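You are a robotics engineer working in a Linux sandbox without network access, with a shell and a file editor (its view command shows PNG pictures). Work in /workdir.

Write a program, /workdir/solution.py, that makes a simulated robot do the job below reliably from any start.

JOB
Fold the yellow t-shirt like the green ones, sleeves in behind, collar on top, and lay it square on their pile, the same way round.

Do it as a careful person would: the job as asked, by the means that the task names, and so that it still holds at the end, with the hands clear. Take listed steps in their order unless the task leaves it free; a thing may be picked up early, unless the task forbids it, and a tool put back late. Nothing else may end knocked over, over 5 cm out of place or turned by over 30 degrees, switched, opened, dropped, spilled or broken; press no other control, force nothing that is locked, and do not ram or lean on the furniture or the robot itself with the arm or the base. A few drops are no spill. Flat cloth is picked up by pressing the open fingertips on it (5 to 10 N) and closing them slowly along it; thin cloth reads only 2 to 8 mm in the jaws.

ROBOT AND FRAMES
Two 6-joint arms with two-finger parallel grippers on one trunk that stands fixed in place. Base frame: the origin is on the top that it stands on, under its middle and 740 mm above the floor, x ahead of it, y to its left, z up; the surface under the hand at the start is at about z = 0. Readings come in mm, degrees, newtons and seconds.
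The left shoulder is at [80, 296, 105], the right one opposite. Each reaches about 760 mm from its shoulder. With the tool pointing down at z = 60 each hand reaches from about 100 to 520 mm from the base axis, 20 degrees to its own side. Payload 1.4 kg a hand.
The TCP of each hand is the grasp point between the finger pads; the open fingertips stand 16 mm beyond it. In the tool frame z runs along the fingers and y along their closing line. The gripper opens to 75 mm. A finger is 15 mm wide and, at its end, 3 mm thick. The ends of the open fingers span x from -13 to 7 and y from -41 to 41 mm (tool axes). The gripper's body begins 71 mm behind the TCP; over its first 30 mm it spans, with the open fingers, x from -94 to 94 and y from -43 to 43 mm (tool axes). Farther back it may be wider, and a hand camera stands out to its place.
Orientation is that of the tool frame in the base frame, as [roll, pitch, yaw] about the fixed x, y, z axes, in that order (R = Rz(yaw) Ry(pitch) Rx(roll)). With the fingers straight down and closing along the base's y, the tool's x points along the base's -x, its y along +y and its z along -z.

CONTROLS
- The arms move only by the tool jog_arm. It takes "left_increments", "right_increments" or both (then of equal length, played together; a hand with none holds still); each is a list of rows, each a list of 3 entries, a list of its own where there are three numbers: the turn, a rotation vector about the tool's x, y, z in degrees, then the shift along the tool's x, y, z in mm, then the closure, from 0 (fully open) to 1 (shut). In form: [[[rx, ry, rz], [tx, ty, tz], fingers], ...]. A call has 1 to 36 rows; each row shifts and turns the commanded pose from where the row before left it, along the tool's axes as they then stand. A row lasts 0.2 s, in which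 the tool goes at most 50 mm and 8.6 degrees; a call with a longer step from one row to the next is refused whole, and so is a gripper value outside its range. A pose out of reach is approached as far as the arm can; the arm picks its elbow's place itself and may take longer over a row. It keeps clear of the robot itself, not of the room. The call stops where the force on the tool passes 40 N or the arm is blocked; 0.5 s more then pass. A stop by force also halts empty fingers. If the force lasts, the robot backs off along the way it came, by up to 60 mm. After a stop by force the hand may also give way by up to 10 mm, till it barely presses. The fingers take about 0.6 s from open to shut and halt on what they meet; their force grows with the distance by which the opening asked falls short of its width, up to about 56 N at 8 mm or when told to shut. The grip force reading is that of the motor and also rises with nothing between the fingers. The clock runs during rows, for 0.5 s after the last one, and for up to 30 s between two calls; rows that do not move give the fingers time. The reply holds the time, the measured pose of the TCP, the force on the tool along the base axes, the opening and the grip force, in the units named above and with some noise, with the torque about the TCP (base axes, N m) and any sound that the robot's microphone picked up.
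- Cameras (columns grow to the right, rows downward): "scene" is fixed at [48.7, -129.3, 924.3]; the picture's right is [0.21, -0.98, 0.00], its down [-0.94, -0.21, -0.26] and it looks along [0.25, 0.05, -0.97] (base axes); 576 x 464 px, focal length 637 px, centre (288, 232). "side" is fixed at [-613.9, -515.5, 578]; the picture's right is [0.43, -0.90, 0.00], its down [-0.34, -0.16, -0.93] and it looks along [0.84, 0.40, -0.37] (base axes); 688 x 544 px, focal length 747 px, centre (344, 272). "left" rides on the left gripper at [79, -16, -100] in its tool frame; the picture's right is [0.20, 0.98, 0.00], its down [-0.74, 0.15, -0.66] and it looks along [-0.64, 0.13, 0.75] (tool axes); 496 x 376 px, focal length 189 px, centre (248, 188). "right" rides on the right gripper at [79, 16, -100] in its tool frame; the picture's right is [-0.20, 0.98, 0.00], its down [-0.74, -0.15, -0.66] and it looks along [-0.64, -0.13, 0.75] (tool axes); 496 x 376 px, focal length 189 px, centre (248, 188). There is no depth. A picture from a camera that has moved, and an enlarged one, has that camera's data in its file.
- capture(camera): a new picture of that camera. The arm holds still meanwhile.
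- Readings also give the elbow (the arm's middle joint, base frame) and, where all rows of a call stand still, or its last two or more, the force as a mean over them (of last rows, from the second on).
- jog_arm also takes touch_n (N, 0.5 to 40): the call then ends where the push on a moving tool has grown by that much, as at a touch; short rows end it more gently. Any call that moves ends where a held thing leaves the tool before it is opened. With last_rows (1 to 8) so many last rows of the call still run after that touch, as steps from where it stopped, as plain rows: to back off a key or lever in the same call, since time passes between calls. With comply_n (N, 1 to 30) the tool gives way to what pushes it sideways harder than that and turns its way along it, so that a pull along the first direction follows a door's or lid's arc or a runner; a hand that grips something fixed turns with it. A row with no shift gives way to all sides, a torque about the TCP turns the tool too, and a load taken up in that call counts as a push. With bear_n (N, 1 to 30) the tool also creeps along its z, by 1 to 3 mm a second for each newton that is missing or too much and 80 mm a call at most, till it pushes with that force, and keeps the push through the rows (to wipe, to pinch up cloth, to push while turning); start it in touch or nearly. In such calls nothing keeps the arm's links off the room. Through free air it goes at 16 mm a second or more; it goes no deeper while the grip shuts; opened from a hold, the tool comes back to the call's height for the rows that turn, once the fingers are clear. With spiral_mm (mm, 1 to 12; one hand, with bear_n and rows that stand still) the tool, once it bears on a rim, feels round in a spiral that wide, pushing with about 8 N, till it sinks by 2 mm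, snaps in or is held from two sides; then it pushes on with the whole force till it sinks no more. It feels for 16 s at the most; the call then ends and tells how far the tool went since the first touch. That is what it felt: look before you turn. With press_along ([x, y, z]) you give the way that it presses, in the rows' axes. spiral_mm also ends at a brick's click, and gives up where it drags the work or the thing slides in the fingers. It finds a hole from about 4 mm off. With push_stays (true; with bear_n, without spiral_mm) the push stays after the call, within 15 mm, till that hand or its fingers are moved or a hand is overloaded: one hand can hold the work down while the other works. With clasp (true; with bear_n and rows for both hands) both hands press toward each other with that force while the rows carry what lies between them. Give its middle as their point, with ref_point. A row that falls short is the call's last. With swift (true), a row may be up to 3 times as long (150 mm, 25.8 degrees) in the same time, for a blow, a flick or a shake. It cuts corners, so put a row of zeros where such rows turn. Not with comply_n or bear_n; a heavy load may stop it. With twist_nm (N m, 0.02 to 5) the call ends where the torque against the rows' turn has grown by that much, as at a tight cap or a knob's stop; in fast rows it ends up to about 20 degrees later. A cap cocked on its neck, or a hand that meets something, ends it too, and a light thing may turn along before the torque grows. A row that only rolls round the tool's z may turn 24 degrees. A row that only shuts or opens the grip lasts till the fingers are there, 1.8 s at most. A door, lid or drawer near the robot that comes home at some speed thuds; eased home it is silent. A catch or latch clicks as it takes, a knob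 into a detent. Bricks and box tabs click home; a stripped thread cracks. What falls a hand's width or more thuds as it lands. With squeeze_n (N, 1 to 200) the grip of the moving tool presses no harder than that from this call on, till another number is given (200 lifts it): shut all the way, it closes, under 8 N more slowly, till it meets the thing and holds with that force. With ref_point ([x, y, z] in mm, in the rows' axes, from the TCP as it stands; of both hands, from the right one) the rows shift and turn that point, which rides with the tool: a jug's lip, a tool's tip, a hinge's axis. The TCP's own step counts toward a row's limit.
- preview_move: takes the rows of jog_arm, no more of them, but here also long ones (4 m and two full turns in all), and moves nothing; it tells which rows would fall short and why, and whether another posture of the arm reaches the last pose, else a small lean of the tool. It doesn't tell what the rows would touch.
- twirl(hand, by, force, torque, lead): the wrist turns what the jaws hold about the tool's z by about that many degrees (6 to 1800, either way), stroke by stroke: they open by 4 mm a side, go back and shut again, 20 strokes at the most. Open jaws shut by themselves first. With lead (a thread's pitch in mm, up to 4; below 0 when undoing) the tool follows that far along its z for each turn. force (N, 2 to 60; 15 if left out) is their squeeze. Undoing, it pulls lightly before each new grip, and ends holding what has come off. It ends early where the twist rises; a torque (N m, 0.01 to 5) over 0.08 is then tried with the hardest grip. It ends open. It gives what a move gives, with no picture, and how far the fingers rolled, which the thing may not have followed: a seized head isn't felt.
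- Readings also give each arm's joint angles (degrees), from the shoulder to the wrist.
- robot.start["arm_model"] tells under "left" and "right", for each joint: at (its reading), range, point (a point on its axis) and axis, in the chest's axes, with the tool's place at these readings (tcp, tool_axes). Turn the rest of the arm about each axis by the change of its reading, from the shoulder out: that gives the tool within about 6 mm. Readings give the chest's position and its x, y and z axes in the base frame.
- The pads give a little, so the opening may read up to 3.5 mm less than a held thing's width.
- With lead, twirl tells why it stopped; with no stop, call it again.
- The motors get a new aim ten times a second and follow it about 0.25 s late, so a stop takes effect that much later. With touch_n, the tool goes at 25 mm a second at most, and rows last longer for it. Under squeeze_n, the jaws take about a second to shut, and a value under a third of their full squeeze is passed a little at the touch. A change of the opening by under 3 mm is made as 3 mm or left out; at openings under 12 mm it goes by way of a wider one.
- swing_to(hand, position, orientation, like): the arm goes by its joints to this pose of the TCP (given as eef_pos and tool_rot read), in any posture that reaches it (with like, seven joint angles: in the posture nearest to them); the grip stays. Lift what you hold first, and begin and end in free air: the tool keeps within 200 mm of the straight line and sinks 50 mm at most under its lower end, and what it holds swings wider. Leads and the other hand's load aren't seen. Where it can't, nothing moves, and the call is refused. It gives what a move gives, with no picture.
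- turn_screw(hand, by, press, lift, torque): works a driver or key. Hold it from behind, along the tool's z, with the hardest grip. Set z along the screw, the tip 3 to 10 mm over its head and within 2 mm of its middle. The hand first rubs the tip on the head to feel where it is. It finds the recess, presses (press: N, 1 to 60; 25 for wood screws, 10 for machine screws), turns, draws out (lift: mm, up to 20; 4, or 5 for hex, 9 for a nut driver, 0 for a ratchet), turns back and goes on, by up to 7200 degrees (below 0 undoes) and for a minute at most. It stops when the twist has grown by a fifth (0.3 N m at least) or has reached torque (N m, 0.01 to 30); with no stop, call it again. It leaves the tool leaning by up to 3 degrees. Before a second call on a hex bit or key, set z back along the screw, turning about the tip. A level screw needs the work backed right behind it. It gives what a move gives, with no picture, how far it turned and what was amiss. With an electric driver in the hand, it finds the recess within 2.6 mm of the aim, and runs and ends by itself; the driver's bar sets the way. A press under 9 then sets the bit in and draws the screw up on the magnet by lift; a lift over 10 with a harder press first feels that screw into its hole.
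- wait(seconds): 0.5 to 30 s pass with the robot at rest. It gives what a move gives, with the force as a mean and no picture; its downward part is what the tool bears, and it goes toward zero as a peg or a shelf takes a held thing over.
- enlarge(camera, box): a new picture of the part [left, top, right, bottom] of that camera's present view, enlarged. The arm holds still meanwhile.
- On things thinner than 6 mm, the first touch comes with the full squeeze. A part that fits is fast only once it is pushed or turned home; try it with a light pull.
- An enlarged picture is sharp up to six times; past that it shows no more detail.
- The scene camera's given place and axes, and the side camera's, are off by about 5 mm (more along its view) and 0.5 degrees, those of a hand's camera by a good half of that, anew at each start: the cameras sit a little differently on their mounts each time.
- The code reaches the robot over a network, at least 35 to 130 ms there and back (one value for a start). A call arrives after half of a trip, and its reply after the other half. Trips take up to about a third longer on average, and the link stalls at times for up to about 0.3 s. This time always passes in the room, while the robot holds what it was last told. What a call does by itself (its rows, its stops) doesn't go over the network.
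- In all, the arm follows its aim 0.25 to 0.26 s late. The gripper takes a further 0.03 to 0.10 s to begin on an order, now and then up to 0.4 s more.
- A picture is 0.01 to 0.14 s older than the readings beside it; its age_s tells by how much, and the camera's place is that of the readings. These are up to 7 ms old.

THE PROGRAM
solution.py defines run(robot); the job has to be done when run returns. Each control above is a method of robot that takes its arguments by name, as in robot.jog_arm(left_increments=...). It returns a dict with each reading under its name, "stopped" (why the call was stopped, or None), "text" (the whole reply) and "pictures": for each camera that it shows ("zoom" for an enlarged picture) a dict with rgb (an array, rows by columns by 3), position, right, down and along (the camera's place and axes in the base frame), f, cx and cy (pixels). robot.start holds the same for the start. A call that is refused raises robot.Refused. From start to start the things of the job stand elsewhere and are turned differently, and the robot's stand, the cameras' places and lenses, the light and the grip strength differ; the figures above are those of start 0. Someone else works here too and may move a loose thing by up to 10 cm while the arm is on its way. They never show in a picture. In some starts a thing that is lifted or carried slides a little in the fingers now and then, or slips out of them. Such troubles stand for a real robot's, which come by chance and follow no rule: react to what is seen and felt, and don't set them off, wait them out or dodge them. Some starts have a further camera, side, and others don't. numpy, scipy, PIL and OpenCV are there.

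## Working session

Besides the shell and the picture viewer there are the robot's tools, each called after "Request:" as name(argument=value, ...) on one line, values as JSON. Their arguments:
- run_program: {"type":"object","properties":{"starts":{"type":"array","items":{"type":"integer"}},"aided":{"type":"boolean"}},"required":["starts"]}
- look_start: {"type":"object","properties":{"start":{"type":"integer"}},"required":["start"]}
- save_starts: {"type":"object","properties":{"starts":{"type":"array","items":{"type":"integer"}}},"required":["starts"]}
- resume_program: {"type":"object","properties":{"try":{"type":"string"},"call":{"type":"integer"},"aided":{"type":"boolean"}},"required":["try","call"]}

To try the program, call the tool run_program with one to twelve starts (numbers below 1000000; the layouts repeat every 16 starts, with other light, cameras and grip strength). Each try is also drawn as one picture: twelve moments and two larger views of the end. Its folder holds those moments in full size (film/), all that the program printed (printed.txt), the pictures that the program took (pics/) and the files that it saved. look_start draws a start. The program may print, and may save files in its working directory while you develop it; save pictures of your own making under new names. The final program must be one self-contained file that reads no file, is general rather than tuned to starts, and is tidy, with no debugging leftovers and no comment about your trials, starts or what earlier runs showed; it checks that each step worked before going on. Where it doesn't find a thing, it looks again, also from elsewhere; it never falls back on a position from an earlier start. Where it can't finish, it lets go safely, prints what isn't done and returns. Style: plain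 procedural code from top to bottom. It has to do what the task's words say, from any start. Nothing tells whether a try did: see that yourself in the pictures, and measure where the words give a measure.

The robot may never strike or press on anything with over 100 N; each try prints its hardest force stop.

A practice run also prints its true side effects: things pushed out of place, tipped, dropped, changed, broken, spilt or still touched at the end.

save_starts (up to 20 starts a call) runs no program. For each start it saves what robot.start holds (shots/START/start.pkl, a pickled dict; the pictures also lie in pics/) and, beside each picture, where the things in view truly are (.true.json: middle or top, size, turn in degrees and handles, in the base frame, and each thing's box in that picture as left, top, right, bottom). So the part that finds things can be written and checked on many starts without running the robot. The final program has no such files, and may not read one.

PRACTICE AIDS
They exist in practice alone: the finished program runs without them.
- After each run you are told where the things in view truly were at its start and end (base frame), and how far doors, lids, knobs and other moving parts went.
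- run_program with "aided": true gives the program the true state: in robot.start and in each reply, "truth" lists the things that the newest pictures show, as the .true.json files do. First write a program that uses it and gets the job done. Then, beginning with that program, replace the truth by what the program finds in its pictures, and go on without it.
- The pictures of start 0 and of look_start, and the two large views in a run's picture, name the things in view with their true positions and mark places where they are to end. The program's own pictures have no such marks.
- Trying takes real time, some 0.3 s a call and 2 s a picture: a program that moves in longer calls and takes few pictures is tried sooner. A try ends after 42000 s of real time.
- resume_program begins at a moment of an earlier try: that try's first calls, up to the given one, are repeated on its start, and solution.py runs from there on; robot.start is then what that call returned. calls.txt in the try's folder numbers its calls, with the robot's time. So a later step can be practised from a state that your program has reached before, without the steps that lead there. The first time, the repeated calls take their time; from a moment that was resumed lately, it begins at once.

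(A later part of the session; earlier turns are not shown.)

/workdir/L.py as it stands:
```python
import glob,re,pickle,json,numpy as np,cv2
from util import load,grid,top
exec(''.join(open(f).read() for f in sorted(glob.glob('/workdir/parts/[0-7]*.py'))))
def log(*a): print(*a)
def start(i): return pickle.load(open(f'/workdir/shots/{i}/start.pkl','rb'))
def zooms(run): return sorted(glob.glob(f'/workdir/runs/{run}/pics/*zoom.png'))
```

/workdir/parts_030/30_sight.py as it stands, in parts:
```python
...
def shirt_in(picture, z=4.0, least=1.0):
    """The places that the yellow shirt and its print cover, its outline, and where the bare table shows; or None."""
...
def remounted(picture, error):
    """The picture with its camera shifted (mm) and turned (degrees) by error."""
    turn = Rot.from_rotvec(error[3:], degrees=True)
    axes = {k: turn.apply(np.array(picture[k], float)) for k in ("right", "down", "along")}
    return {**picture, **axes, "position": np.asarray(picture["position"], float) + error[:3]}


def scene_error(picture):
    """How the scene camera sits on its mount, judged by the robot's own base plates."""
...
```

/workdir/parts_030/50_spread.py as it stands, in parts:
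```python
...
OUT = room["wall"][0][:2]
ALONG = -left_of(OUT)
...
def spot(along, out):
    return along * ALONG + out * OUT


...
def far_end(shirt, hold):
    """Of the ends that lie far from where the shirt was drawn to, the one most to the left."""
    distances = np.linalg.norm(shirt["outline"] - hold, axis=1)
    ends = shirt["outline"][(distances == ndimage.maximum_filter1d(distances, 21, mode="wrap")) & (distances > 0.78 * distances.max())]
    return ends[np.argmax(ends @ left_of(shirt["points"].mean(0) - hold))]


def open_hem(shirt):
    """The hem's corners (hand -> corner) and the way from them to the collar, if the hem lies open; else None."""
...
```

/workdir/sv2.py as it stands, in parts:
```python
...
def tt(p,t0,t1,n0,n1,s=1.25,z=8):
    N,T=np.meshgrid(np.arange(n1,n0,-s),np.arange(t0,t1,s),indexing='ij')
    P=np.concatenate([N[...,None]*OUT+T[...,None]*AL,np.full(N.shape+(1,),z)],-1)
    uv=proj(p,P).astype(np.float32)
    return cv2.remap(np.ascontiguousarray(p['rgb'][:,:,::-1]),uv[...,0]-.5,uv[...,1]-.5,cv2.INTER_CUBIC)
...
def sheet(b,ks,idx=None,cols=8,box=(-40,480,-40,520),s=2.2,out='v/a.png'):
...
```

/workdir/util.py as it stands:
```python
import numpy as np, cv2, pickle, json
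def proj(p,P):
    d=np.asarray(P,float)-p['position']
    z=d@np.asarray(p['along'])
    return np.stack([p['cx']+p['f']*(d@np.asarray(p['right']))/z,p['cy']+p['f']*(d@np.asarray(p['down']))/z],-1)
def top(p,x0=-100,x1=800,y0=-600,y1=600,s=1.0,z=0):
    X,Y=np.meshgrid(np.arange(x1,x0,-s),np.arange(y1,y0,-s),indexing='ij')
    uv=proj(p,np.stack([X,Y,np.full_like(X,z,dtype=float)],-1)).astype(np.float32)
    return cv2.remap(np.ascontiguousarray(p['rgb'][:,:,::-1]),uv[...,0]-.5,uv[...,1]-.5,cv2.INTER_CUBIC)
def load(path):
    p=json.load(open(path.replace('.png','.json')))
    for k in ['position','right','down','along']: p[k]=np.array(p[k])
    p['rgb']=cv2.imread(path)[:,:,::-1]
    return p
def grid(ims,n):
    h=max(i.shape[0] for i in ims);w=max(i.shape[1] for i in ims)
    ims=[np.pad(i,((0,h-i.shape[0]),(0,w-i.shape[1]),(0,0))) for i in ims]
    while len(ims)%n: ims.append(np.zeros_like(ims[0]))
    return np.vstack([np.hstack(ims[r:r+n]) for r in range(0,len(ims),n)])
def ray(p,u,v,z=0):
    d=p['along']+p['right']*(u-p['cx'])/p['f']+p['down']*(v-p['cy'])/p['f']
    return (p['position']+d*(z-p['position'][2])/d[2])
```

View /workdir/v/a.png

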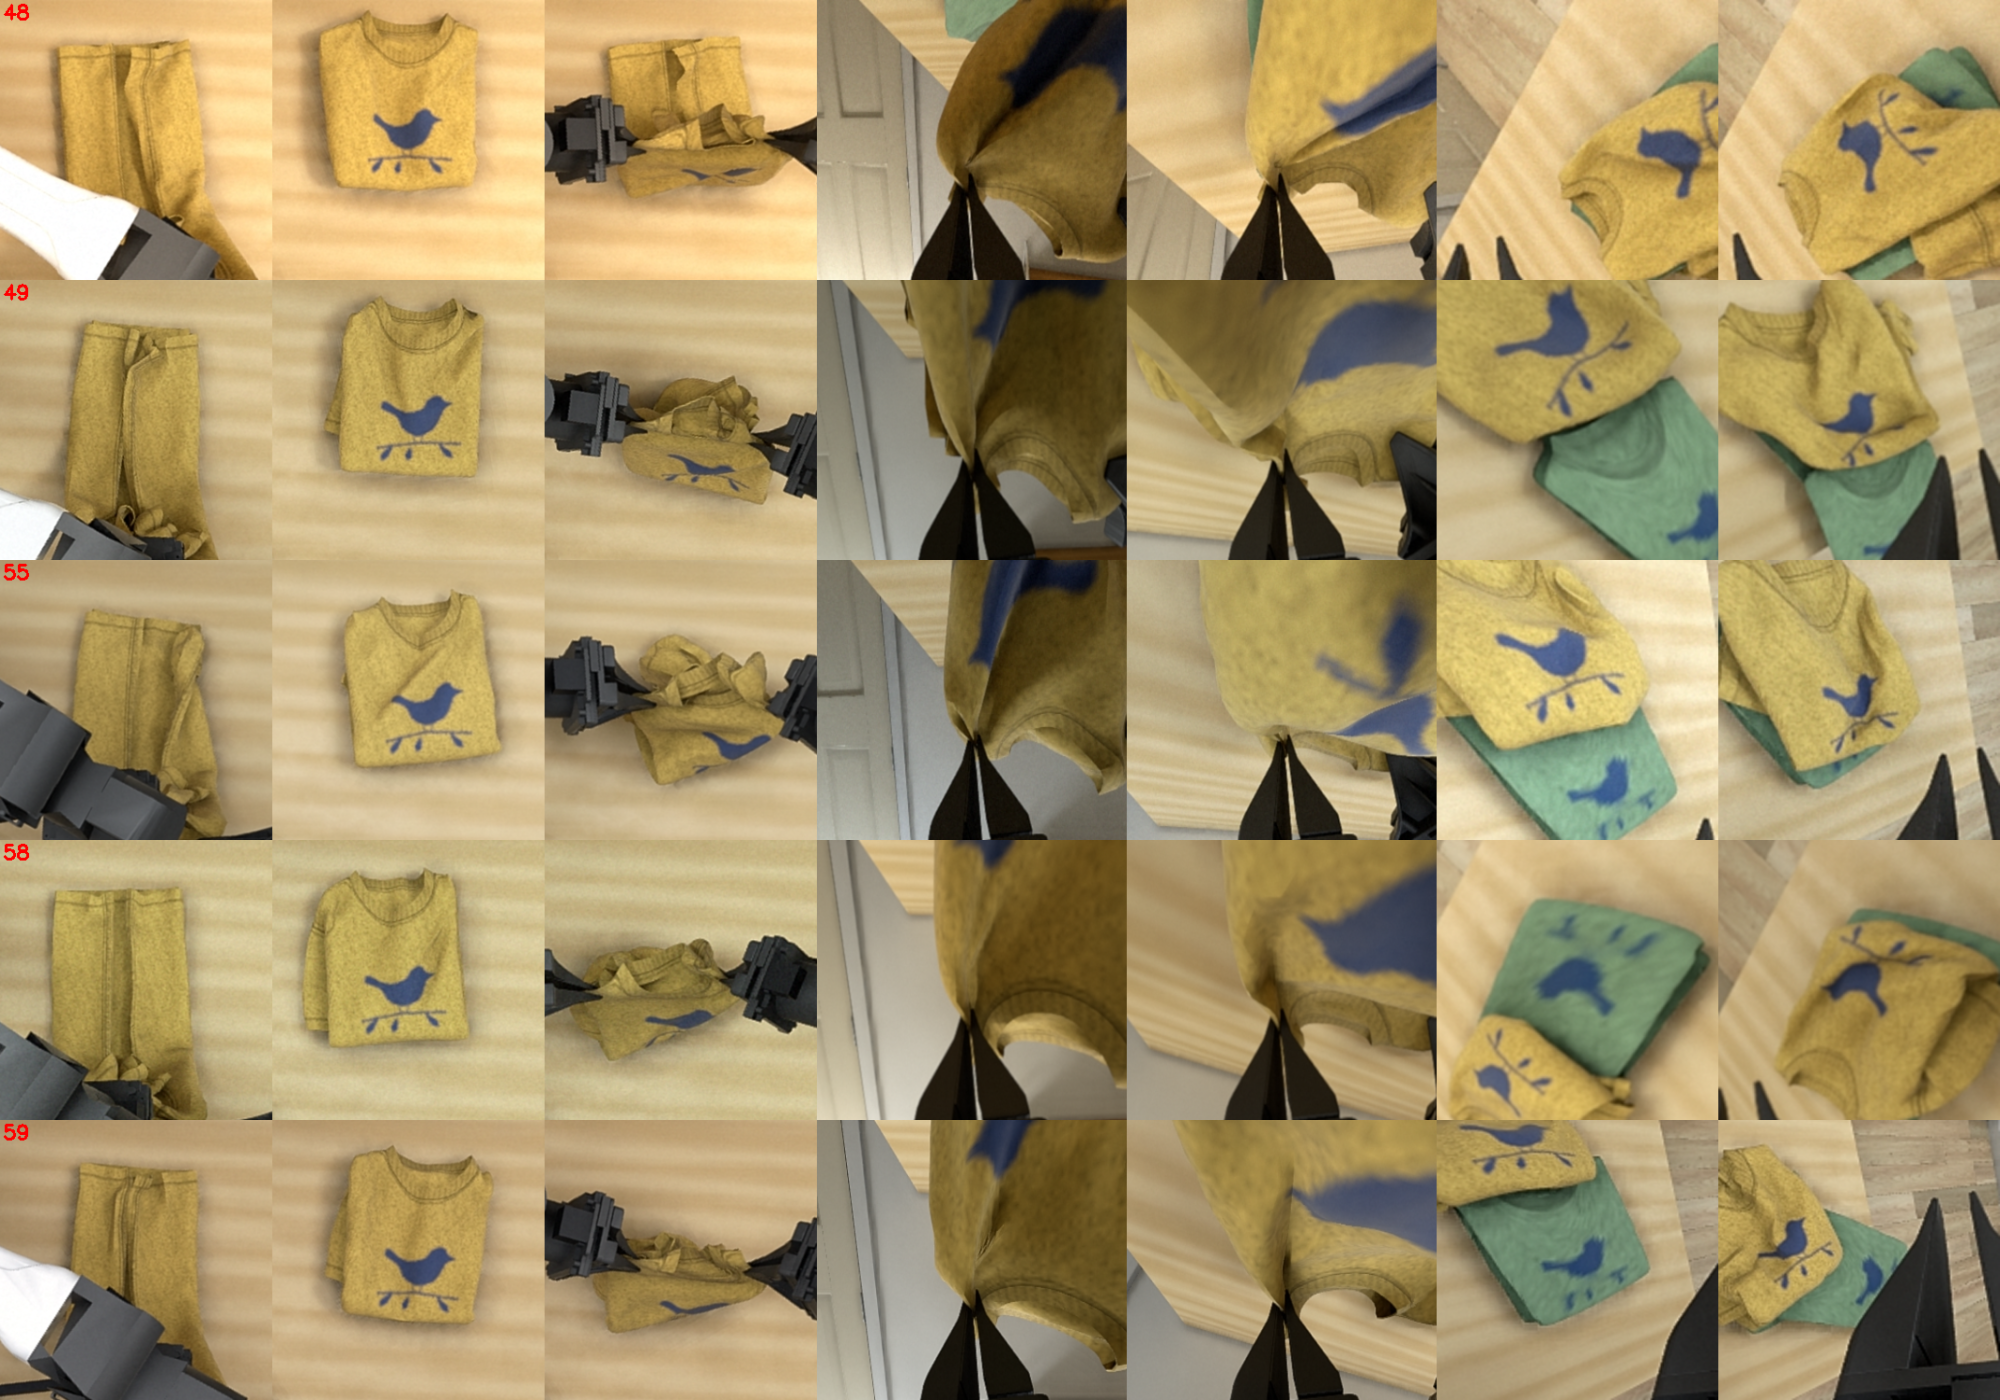

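```bash
cd /workdir && cat sv2.py; for s in 48 49 55 58 59; do echo $s $(ls runs/030_start$s/pics/*scene.png | xargs -n1 basename | cut -c1-3); done
```

```text
import sys,glob,re,json
from util import *
OUT=np.array([.70,.714]); AL=np.array([.714,-.70])
def tt(p,t0,t1,n0,n1,s=1.25,z=8):
    N,T=np.meshgrid(np.arange(n1,n0,-s),np.arange(t0,t1,s),indexing='ij')
    P=np.concatenate([N[...,None]*OUT+T[...,None]*AL,np.full(N.shape+(1,),z)],-1)
    uv=proj(p,P).astype(np.float32)
    return cv2.remap(np.ascontiguousarray(p['rgb'][:,:,::-1]),uv[...,0]-.5,uv[...,1]-.5,cv2.INTER_CUBIC)
def scenes(b,k): return [f for f in sorted(glob.glob(f'runs/{b}_start{k}/pics/*_scene.png')) if '/000_' not in f]
def sheet(b,ks,idx=None,cols=8,box=(-40,480,-40,520),s=2.2,out='v/a.png'):
    rows=[]
    for k in ks:
        fs=scenes(b,k); sel=fs if idx is None else [fs[i] if -len(fs)<=i<len(fs) else None for i in idx]
        ims=[]
        for f in sel:
            if f is None: ims.append(np.zeros((10,10,3),np.uint8)); continue
            im=tt(load(f),*box,s); cv2.putText(im,f'{k} '+f.split('/')[-1][:3],(3,14),0,0.5,(0,0,255),1); ims.append(im)
        while idx is None and len(ims)%cols: ims.append(np.zeros((10,10,3),np.uint8))
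        rows+=ims
    cv2.imwrite(out,grid(rows,cols))
48 000 002 009 019 030 054 056 061 072 074 079 094 100 121
49 000 002 009 020 031 056 066 068 073 086 088 092 107 113 134
55 000 002 009 019 030 048 050 055 069 071 075 090 096 117
58 000 002 009 019 030 043 045 049 057 059 064 088 094 113
59 000 002 009 019 030 040 042 047 060 062 067 083 089 110
```

```bash
cd /workdir && python - <<E
from sv2 import *
sheet('030',[48,49,55,58,59],idx=[3,5,6,9,10,11],cols=6,box=(-10,440,-30,470),s=1.45)
E
```

```text
(no output)
```

View /workdir/v/a.png

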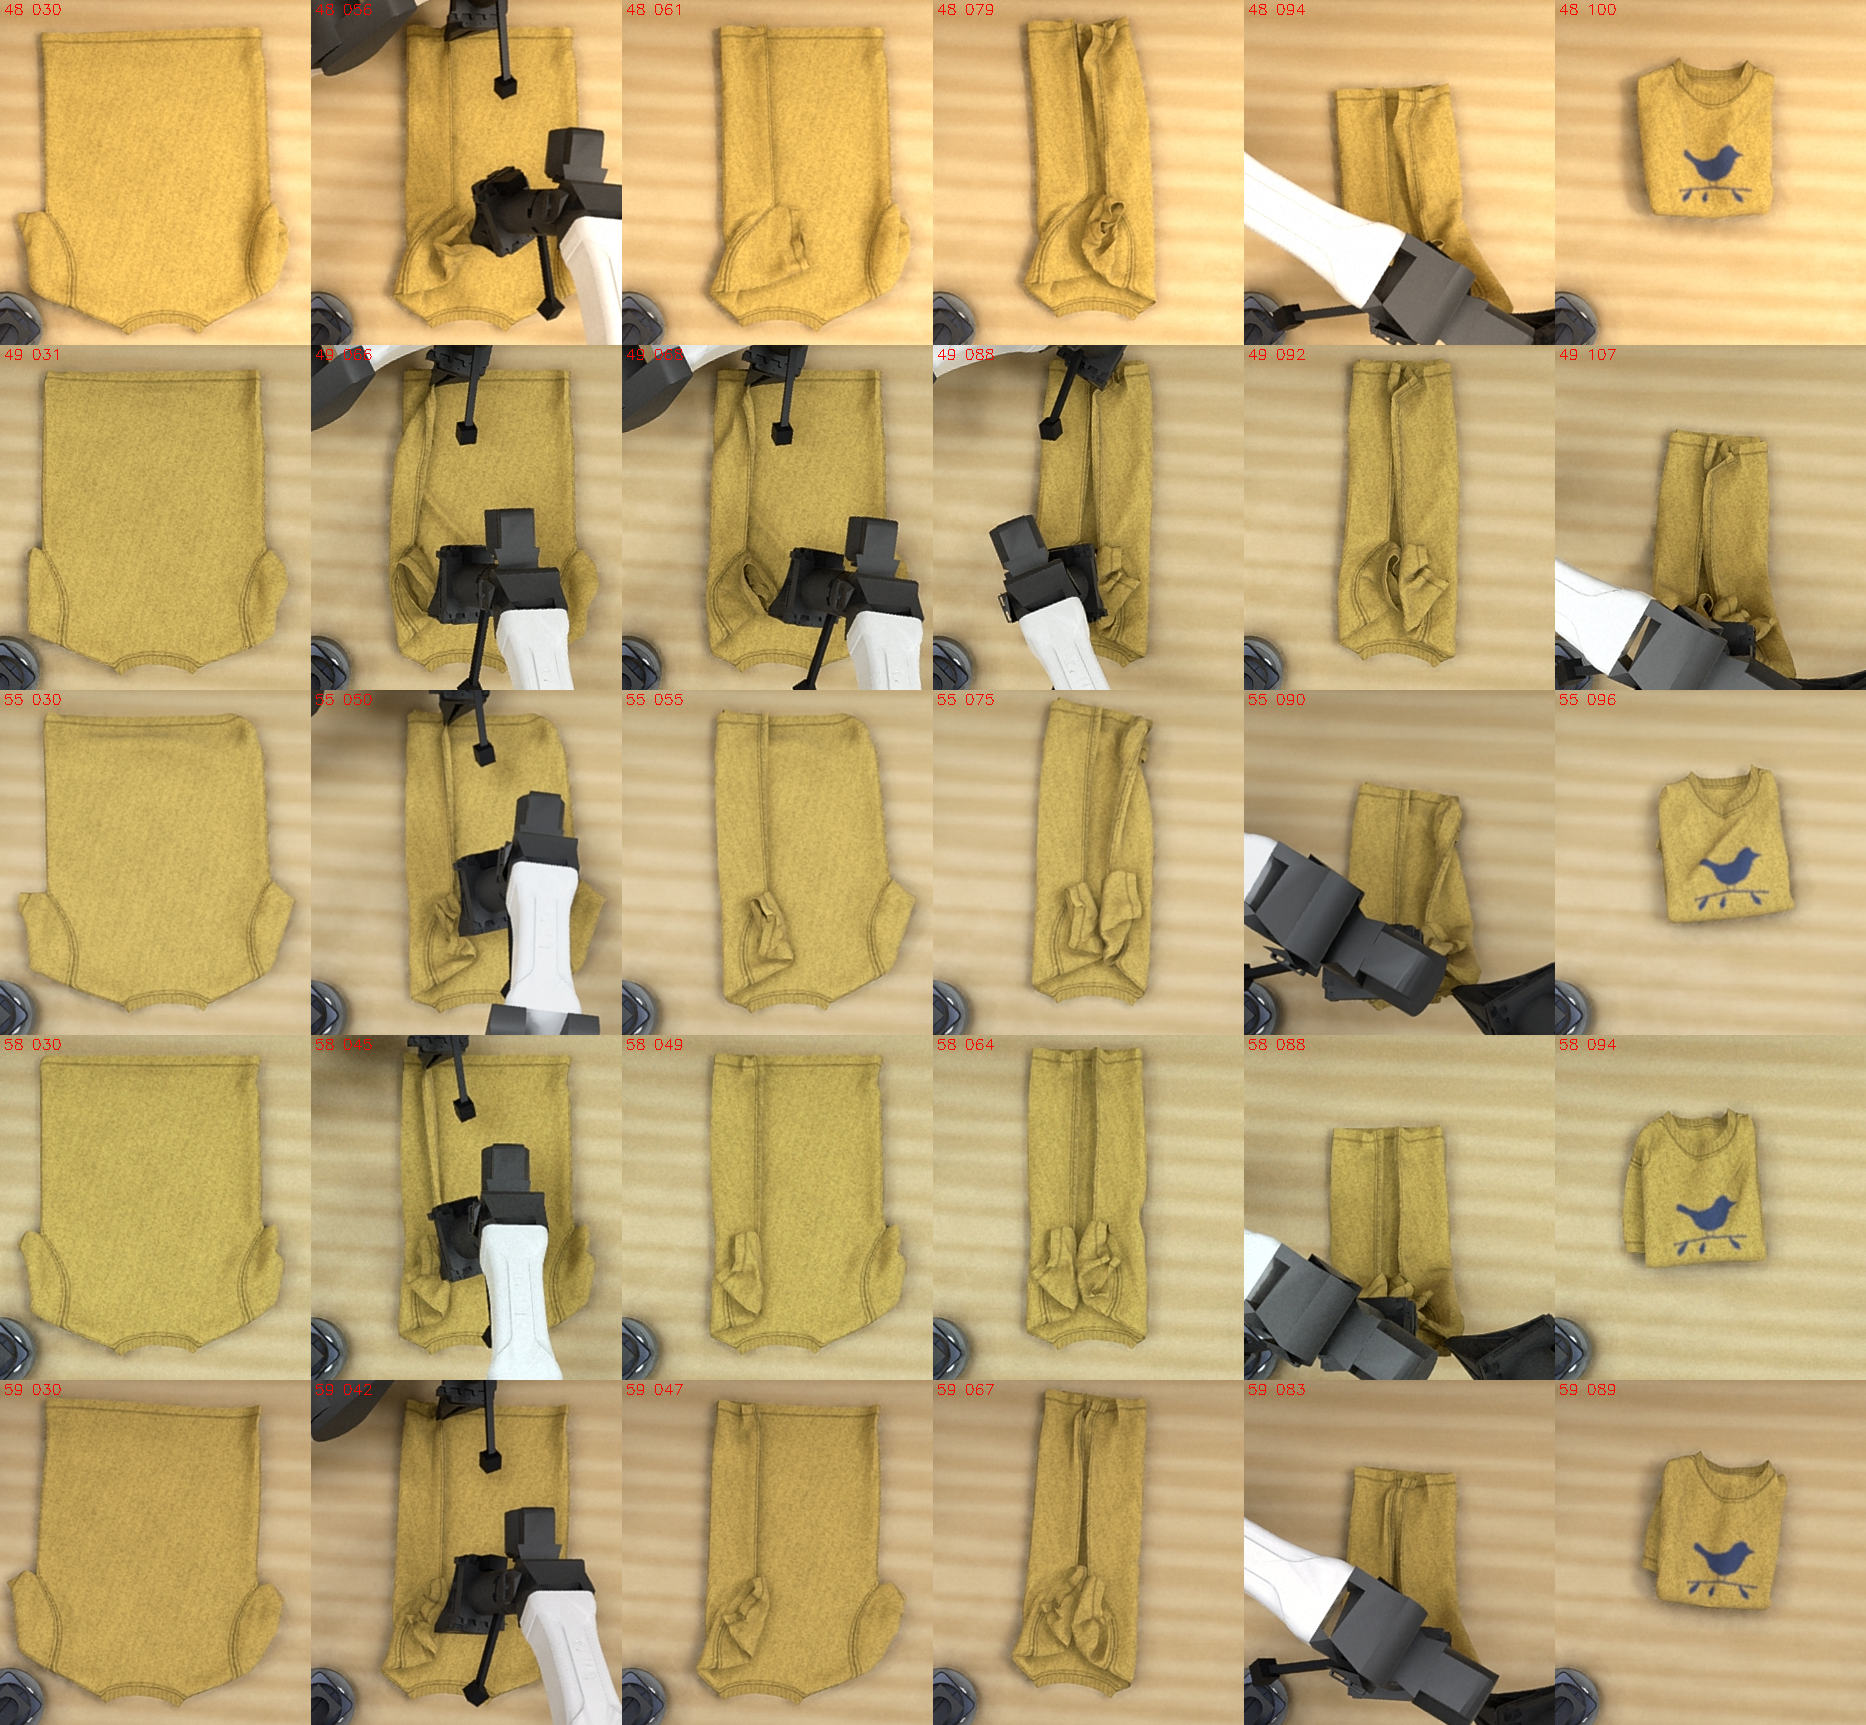

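```bash
cd /workdir && python - <<E
from sv2 import *
sheet('030',[52],cols=7,box=(-120,560,-120,540),s=2.5)
E
grep -v "green\|hover\|preview\|truth\|widen" runs/030_start52/log.txt | cut -c1-170
```

```text
LOOK 2.4 area 30 print 0 []
  pinch 8.5 r [165,-166,23,-10,1,0] e[-2,4,7] gap 0.0
  pinch 15.2 r [166,-167,15,-10,1,0] e[-1,3,5] gap 1.8
LOOK 25.1 area 30 print 0 []
  pinch 32.2 r [273,-230,11,0,-1,-24] e[-1,-4,20] gap 6.2
  pinch 48.9 r [205,-59,4,0,0,28] e[-1,2,15] gap 2.0
  pinch 61.1 l [255,123,5,1,-2,-38] e[-2,-1,14] gap 2.0
LOOK 73.9 area 79 print 0 ['ends']
  pinch 82.0 l [109,113,4,0,1,22] e[1,0,14] gap 3.0 r [442,91,-1,33,1,-2] e[6,11,18] gap 2.0
LOOK 95.3 area 64 print 0 ['ends', 'ends']
  pinch 103.3 l [136,53,5,0,1,19] e[-1,-1,14] gap 4.0 r [489,32,1,32,-3,4] e[5,10,17] gap 4.0
LOOK 116.2 area 46 print 0 ['ends', 'ends', 'ends']
  pinch 123.1 r [363,-197,3,1,0,-10] e[3,-3,14] gap 2.8
  pinch 140.7 r [235,129,1,1,-1,-110] e[4,7,17] gap 0.0
  pinch 146.6 r [235,123,3,2,-1,-111] e[5,7,18] gap 2.8
  pinch 158.8 l [304,124,2,0,-2,-23] e[0,0,15] gap 3.0
LOOK 171.7 area 56 print 0 ['ends']
  pinch 178.3 l [266,144,2,1,-1,-13] e[3,2,12] gap 2.5 r [361,-208,3,1,0,8] e[2,-3,14] gap 3.0
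LOOK 196.3 area 66 print 0 ['ends', 'ends']
  pinch 204.3 l [108,87,5,0,0,13] e[-3,1,14] gap 3.0 r [424,38,1,23,0,1] e[11,6,20] gap 3.0
LOOK 217.1 area 77 print 178 ['ends', 'ends', 'ends']
  pinch 223.9 r [336,-165,4,1,0,-18] e[5,-1,15] gap 4.5
  pinch 240.5 r [261,111,4,11,-2,12] e[-1,8,19] gap 2.5
  pinch 252.6 l [270,119,5,1,-1,-69] e[-3,-4,14] gap 2.8
UNFINISHED time cap
```

View /workdir/v/a.png

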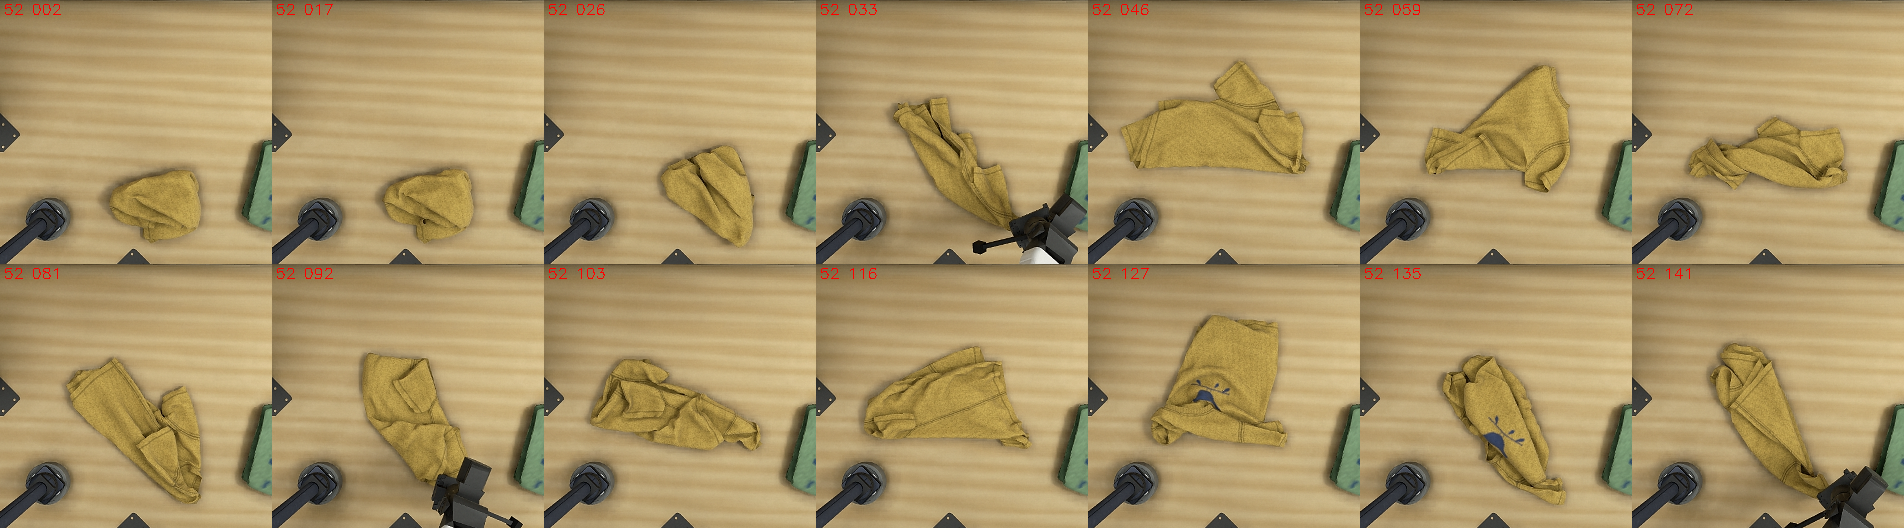

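```bash
cd /workdir && python - <<E
from sv2 import *
sheet('019',[36,37,41],cols=7,box=(-120,560,-120,540),s=2.5)
E
for s in 36 37 41; do echo == $s; grep "LOOK\|pinch" runs/019_start$s/log.txt | cut -c1-120; done
```

```text
== 36
LOOK 2.4 area 31 print 0 []
  pinch 8.8 r [170,-170,22,0,1,16] e[-2,3,6] gap 0.0
  pinch 16.0 r [167,-173,15,-10,0,1] e[-3,2,5] gap 1.4
LOOK 25.8 area 31 print 0 []
  pinch 31.7 r [293,-227,6,0,-1,-28] e[3,-7,15] gap 2.1
  pinch 47.7 r [214,-66,4,0,1,25] e[-4,2,15] gap 0.0
  pinch 53.0 r [218,-76,4,0,0,25] e[-3,1,15] gap 2.8
  pinch 65.1 l [338,107,3,1,-1,-3] e[4,-4,18] gap 1.8
LOOK 78.0 area 79 print 0 ['ends']
  pinch 84.4 l [362,174,1,1,-2,7] e[5,-5,17] gap 2.4 r [378,-191,3,1,1,2] e[4,-1,16] gap 1.8
LOOK 97.8 area 72 print 0 ['ends', 'ends']
  pinch 104.1 l [308,181,2,1,0,2] e[3,1,13] gap 1.8 r [354,-186,3,1,1,15] e[4,-1,16] gap 3.1
LOOK 117.7 area 53 print 0 ['ends', 'ends', 'ends']
  pinch 124.2 l [309,128,3,0,-1,19] e[0,-3,16] gap 1.8 r [359,-197,2,1,1,10] e[4,1,16] gap 2.8
LOOK 137.2 area 48 print 0 ['ends', 'ends', 'ends', 'ends']
  pinch 143.4 r [307,-181,2,0,0,3] e[2,-2,14] gap 3.5
  pinch 164.2 r [278,84,3,6,-1,7] e[2,2,22] gap 2.1
  pinch 176.1 l [274,172,1,1,0,-35] e[4,0,12] gap 2.4
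LOOK 188.1 area 77 print 0 ['ends']
  pinch 195.8 l [105,106,4,0,1,10] e[0,1,13] gap 1.8 r [488,60,0,33,0,1] e[5,11,16] gap 2.8
== 37
LOOK 2.4 area 29 print 0 []
  pinch 8.5 r [169,-172,22,-10,1,1] e[-3,2,6] gap 2.0
  pinch 21.1 l [291,99,4,1,-1,-50] e[-1,-2,15] gap 3.2
LOOK 35.0 area 83 print 74 ['ends']
  pinch 42.8 l [328,188,1,-2,-3,-46] e[3,4,15] gap 3.0 r [102,100,7,2,1,60] e[-6,7,21] gap 4.5
LOOK 55.1 area 104 print 0 ['ends', 'hem']
  pinch 62.6 l [367,238,2,1,0,35] e[5,-1,16] gap 6.5 r [558,43,12,44,-4,6] e[16,6,27] gap 2.5
LOOK 79.2 area 108 print 0 ['ends', 'hem', 'hem']
  pinch 86.8 l [164,46,3,2,1,60] e[-1,-6,14] gap 2.2 r [410,-129,1,1,2,16] e[1,-1,17] gap 2.0
LOOK 105.3 area 92 print 0 ['ends', 'hem', 'hem', 'ends']
  pinch 112.4 l [335,210,2,1,0,10] e[7,2,15] gap 2.8 r [363,-177,1,1,1,19] e[2,-1,15] gap 2.2
LOOK 125.1 area 88 print 77 ['ends', 'hem', 'hem', 'ends', 'ends']
  pinch 133.1 l [85,66,5,0,-1,-24] e[-4,-3,14] gap 3.0 r [489,78,11,34,2,-4] e[19,4,28] gap 3.8
LOOK 145.2 area 87 print 0 ['ends', 'hem', 'hem', 'ends', 'ends', 'ends']
  pinch 152.5 l [306,172,3,1,0,11] e[6,-1,14] gap 4.0 r [504,10,9,28,1,1] e[10,5,26] gap 3.2
LOOK 164.4 area 127 print 0 ['ends', 'hem', 'hem', 'ends', 'ends', 'ends', 'hem']
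  pinch 171.9 l [348,246,3,1,1,30] e[7,2,14] gap 3.5 r [551,75,13,44,-2,3] e[16,8,28] gap 3.2
LOOK 183.7 area 130 print 0 ['ends', 'hem', 'hem', 'ends', 'ends', 'ends', 'hem', 'hem']
  pinch 190.8 r [387,-135,4,1,1,-33] e[2,1,19] gap 3.8
== 41
LOOK 2.4 area 30 print 0 []
  pinch 9.0 r [170,-171,22,0,1,16] e[-3,2,6] gap 0.0
  pinch 17.1 r [167,-172,16,-10,0,1] e[-2,2,6] gap 0.0
  pinch 24.2 r [171,-169,11,-10,0,1] e[0,3,7] gap 0.0
  pinch 31.8 r [271,-230,13,-1,-1,-25] e[-1,-5,21] gap 8.5
  pinch 47.8 r [183,-99,6,-1,0,17] e[-2,1,15] gap 2.9
  pinch 60.2 l [337,110,3,0,-1,-11] e[3,-2,17] gap 2.2
LOOK 72.9 area 64 print 0 ['ends']
  pinch 80.2 l [352,141,2,1,-1,8] e[4,-6,17] gap 2.3 r [332,-214,4,0,0,-4] e[1,-3,15] gap 6.5
LOOK 92.8 area 76 print 0 ['ends', 'ends']
  pinch 100.7 l [364,197,1,1,0,5] e[6,0,15] gap 2.2 r [348,-186,5,1,0,7] e[3,-4,16] gap 3.8
LOOK 113.7 area 56 print 0 ['ends', 'ends', 'ends']
  pinch 121.7 l [123,90,4,1,1,28] e[1,0,14] gap 2.0 r [432,43,2,22,1,-3] e[10,1,20] gap 2.3
LOOK 135.2 area 100 print 0 ['ends', 'ends', 'ends', 'ends']
  pinch 142.4 l [325,212,3,-4,-9,-58] e[0,3,13] gap 2.5 r [148,70,8,1,0,36] e[-2,3,20] gap 1.6
LOOK 155.1 area 97 print 386 ['ends', 'ends', 'ends', 'ends', 'hem']
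  pinch 161.6 r [357,-107,2,1,1,-33] e[4,5,17] gap 3.2
  pinch 178.2 r [231,116,6,1,1,67] e[-5,7,22] gap 0.0
  pinch 183.7 r [232,107,7,1,1,67] e[-5,6,21] gap 2.5
  pinch 196.1 l [284,142,3,2,-1,-46] e[4,-3,14] gap 1.8
```

View /workdir/v/a.png

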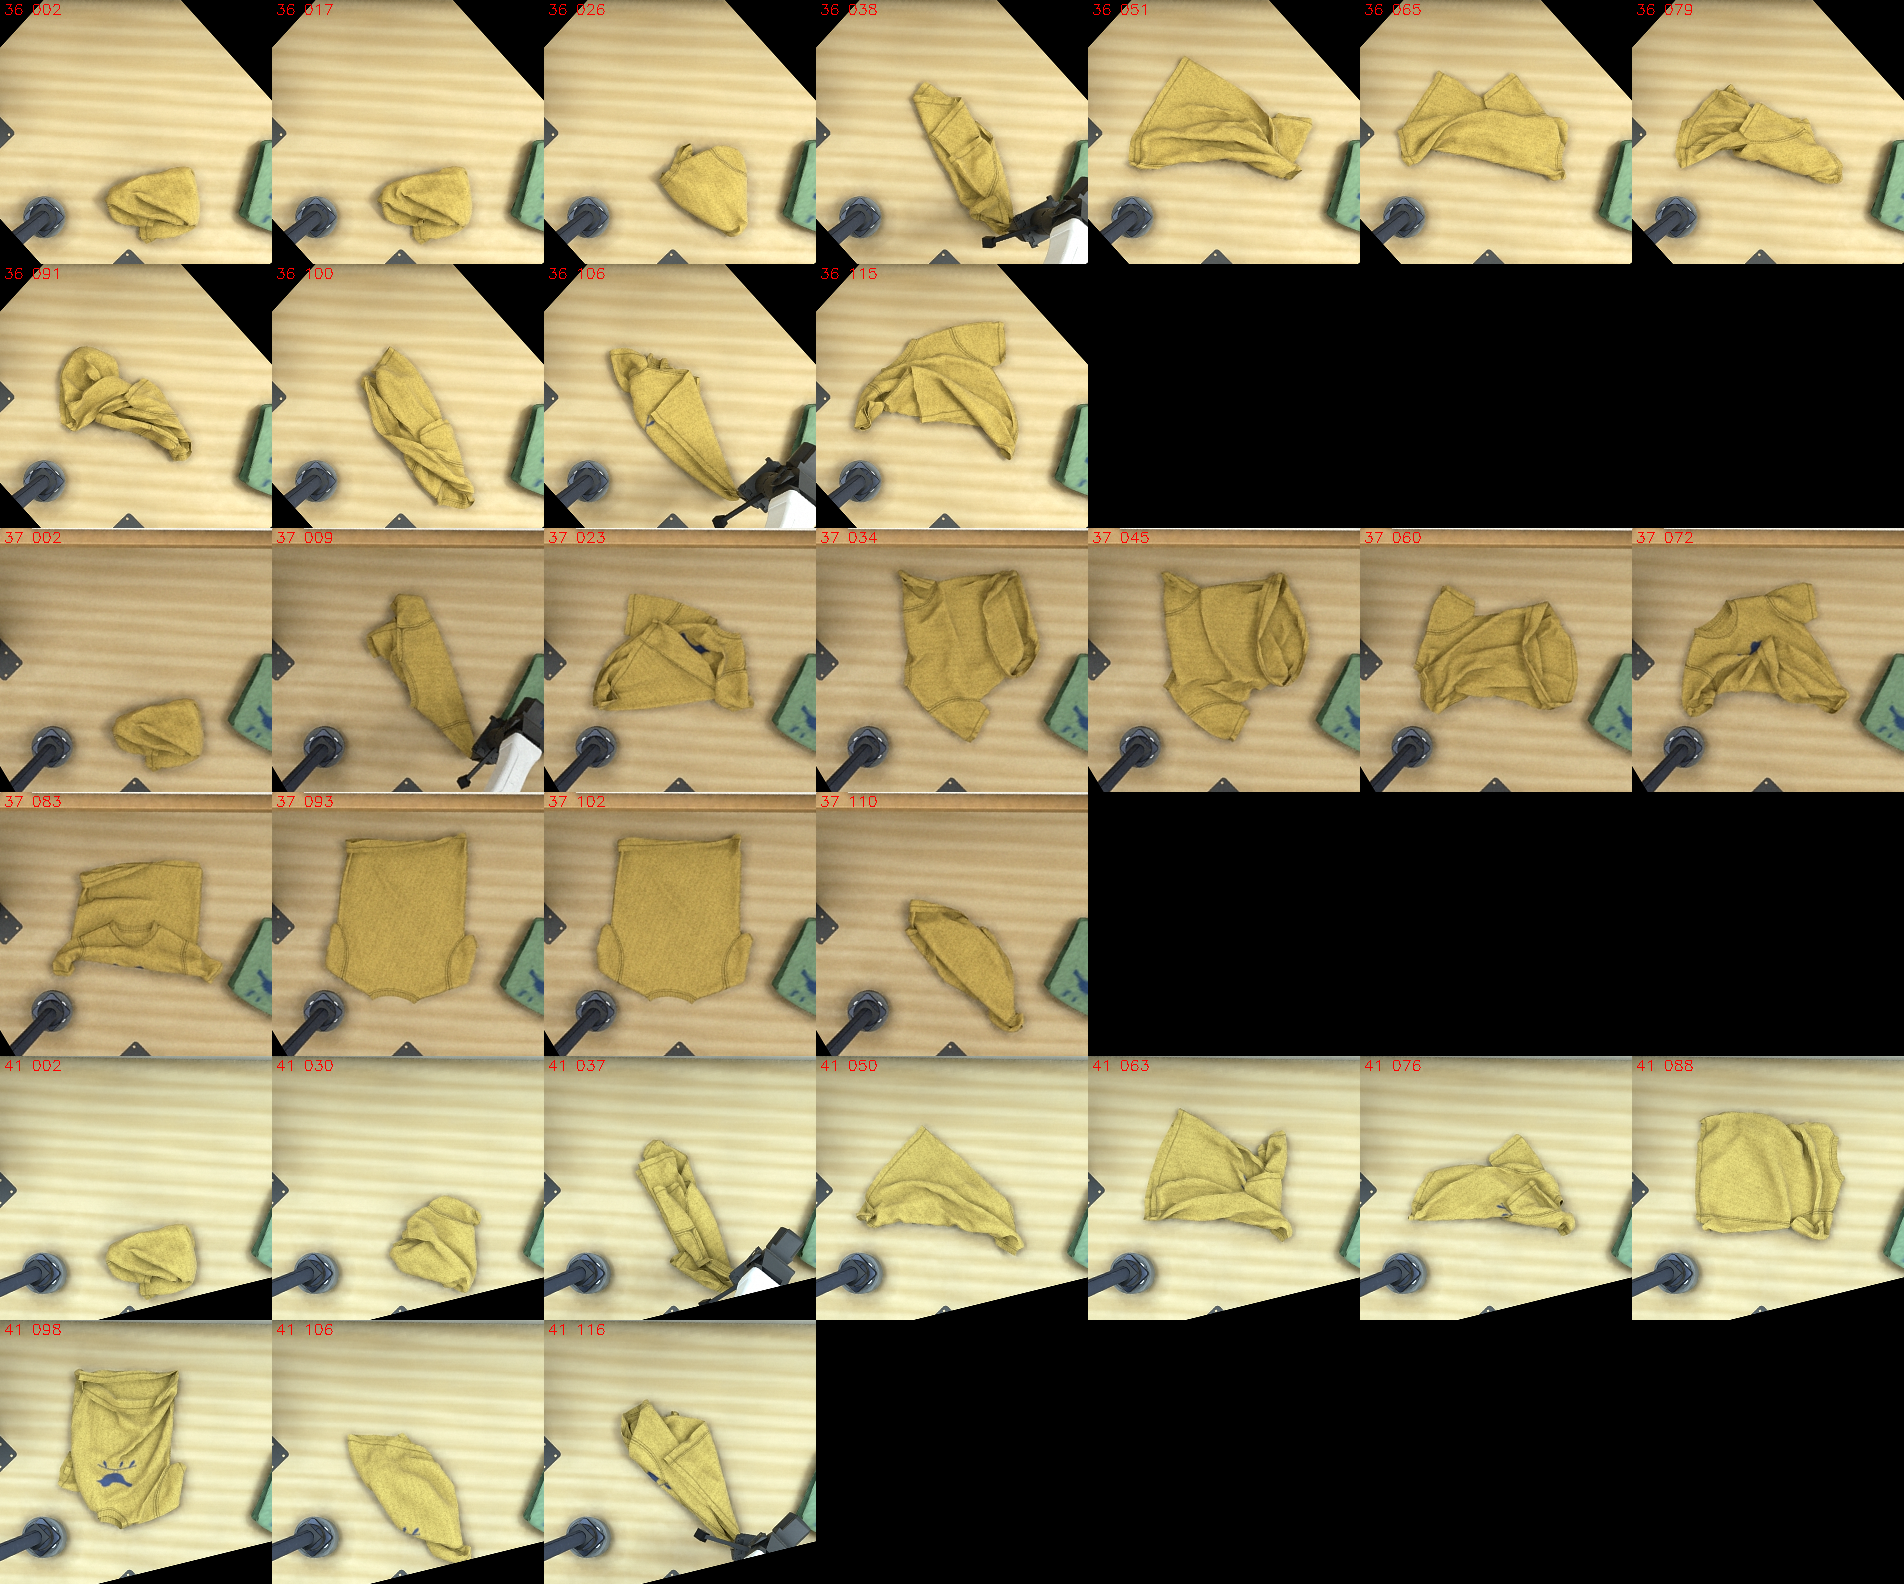

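```bash
cd /workdir && cat > t3.py <<'E'
from L import *
import sys
def shirt_of(b,k,n):
    p0=load(f'runs/{b}_start{k}/pics/{n}_scene.png')
    first=sorted(glob.glob(f'runs/{b}_start{k}/pics/*_scene.png'))[0]
    return shirt_in(remounted(p0,scene_error(load(first))))
if __name__=='__main__':
  for b,k,ns in (('019',36,'051 065 079 091 115'),('019',41,'050 063 076 088 098'),('019',37,'023 034 045 060 072 083'),('030',52,'046 059 072 103 116 127')):
    for n in ns.split():
        s=shirt_of(b,k,n); h=open_hem(s)
        print(b,k,n,round(s['area']/1e3),h and [(c@np.array([ALONG,OUT]).T).round().tolist() for c in h[0].values()])
  hold=spot(371,-21)
  for b,k,ns in (('019',36,'026 038 100 106'),('019',41,'030 037 106 116'),('019',37,'009 110'),('030',52,'026 033 081 092 135 141'),('030',48,'009'),('030',55,'009'),('030',49,'009'),('030',58,'009'),('030',59,'009')):
    print(b,k,[(n,round(np.linalg.norm(shirt_of(b,k,n)['outline']-hold,axis=1).max()),round(np.linalg.norm(far_end(shirt_of(b,k,n),hold)-hold))) for n in ns.split()])
E
python t3.py
```

```text
019 36 051 79 [[127.0, 399.0], [-10.0, 164.0]]
019 36 065 72 None
019 36 079 53 None
019 36 091 48 None
019 36 115 77 None
019 41 050 64 [[148.0, 369.0], [-15.0, 150.0]]
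019 41 063 76 None
019 41 076 56 None
019 41 088 100 [[70.0, 394.0], [44.0, 138.0]]
019 41 098 97 [[71.0, 416.0], [328.0, 420.0]]
019 37 023 83 None
019 37 034 104 [[78.0, 440.0], [379.0, 425.0]]
019 37 045 108 None
019 37 060 92 None
019 37 072 88 None
019 37 083 87 [[76.0, 346.0], [364.0, 368.0]]
030 52 046 79 None
030 52 059 64 None
030 52 072 46 None
030 52 103 56 None
030 52 116 66 None
030 52 127 77 None
019 36 [('026', 242, 229), ('038', 414, 414), ('100', 403, 379), ('106', 469, 469)]
019 41 [('030', 224, 206), ('037', 415, 415), ('106', 407, 407), ('116', 440, 440)]
019 37 [('009', 441, 398), ('110', 395, 395)]
030 52 [('026', 237, 237), ('033', 421, 421), ('081', 421, 421), ('092', 425, 425), ('135', 401, 401), ('141', 442, 417)]
030 48 [('009', 455, 455)]
030 55 [('009', 460, 460)]
030 49 [('009', 434, 434)]
030 58 [('009', 455, 455)]
030 59 [('009', 450, 450)]
```

```bash
cd /workdir && python - <<E
from sv2 import *
import numpy as np
ims=[]
for b,k,n in (('030',52,'002'),('030',52,'017'),('019',36,'017'),('030',48,'002'),('019',41,'002'),('030',49,'002')):
    p=load(f'runs/{b}_start{k}/pics/{n}_scene.png')
    im=tt(p,140,400,-110,130,0.42,z=25)
    im=cv2.convertScaleAbs(im,alpha=1.25)
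    for xy in ((169,-169),):
        t,nn=np.array(xy)@AL,np.array(xy)@OUT
        d=np.array([np.cos(np.radians(125)),np.sin(np.radians(125))])
        for s in (-1,1):
            q=np.array(xy)+s*22*d; cv2.circle(im,(int((q@AL-140)/.42),int((130-q@OUT)/.42)),5,(0,0,255),-1)
    ims.append(im)
cv2.imwrite('v/a.png',grid(ims,3))
E
grep -h -m1 "pinch" runs/019_start*/log.txt runs/018_start*/log.txt runs/030_start*/log.txt
```

```text
  pinch 9.2 r [169,-171,22,-9,1,1] e[-1,4,6] gap 2.2
  pinch 8.3 r [167,-169,21,-10,1,0] e[-3,3,5] gap 1.5
  pinch 8.6 r [168,-168,21,-10,1,1] e[-2,5,5] gap 2.0
  pinch 8.5 r [167,-169,21,-10,1,1] e[-3,4,5] gap 1.8
  pinch 8.8 r [170,-170,22,0,1,16] e[-2,3,6] gap 0.0
  pinch 8.5 r [169,-172,22,-10,1,1] e[-3,2,6] gap 2.0
  pinch 9.1 r [170,-169,22,0,1,15] e[-2,3,6] gap 1.7
  pinch 8.7 r [168,-166,21,0,1,15] e[-2,3,5] gap 2.1
  pinch 8.7 r [167,-170,22,-10,1,1] e[-5,2,6] gap 1.7
  pinch 9.0 r [170,-171,22,0,1,16] e[-3,2,6] gap 0.0
  pinch 8.4 r [165,-165,22,-10,1,1] e[-3,4,6] gap 2.0
  pinch 9.0 r [166,-168,21,-9,1,1] e[-1,4,5] gap 1.7
  pinch 9.6 r [171,-168,21,0,1,15] e[1,1,5] gap 2.9
  pinch 14.9 r [167,-169,21,-10,1,0] e[-1,1,5] gap 2.7
  pinch 9.4 r [170,-172,21,-10,1,2] e[-2,3,5] gap 2.5
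  pinch 9.6 r [169,-172,22,0,1,16] e[-1,2,6] gap 2.7
  pinch 9.6 r [167,-169,22,-10,1,0] e[0,2,6] gap 0.0
  pinch 9.2 r [169,-167,21,-5,1,1] e[-1,1,5] gap 2.2
  pinch 9.1 r [168,-175,21,-10,1,2] e[-2,3,5] gap 2.3
  pinch 9.4 r [169,-172,22,-10,1,2] e[-2,2,6] gap 2.7
  pinch 14.2 r [167,-171,22,-10,1,1] e[-3,2,6] gap 2.0
  pinch 19.2 r [166,-171,23,0,1,15] e[-1,0,7] gap 1.7
  pinch 10.2 r [169,-166,22,-5,1,1] e[-1,2,6] gap 2.9
  pinch 15.1 r [168,-173,21,-10,1,1] e[-1,3,5] gap 2.7
  pinch 9.0 r [169,-167,21,0,1,15] e[-1,3,5] gap 1.8
  pinch 8.5 r [168,-173,22,-10,1,0] e[-2,2,6] gap 2.3
  pinch 8.5 r [165,-166,23,-10,1,0] e[-2,4,7] gap 0.0
  pinch 9.0 r [170,-169,21,0,1,14] e[-2,2,5] gap 4.0
  pinch 8.7 r [169,-165,21,-5,1,1] e[-2,4,5] gap 1.9
  pinch 8.4 r [171,-172,21,-10,1,1] e[-1,3,5] gap 1.6
```

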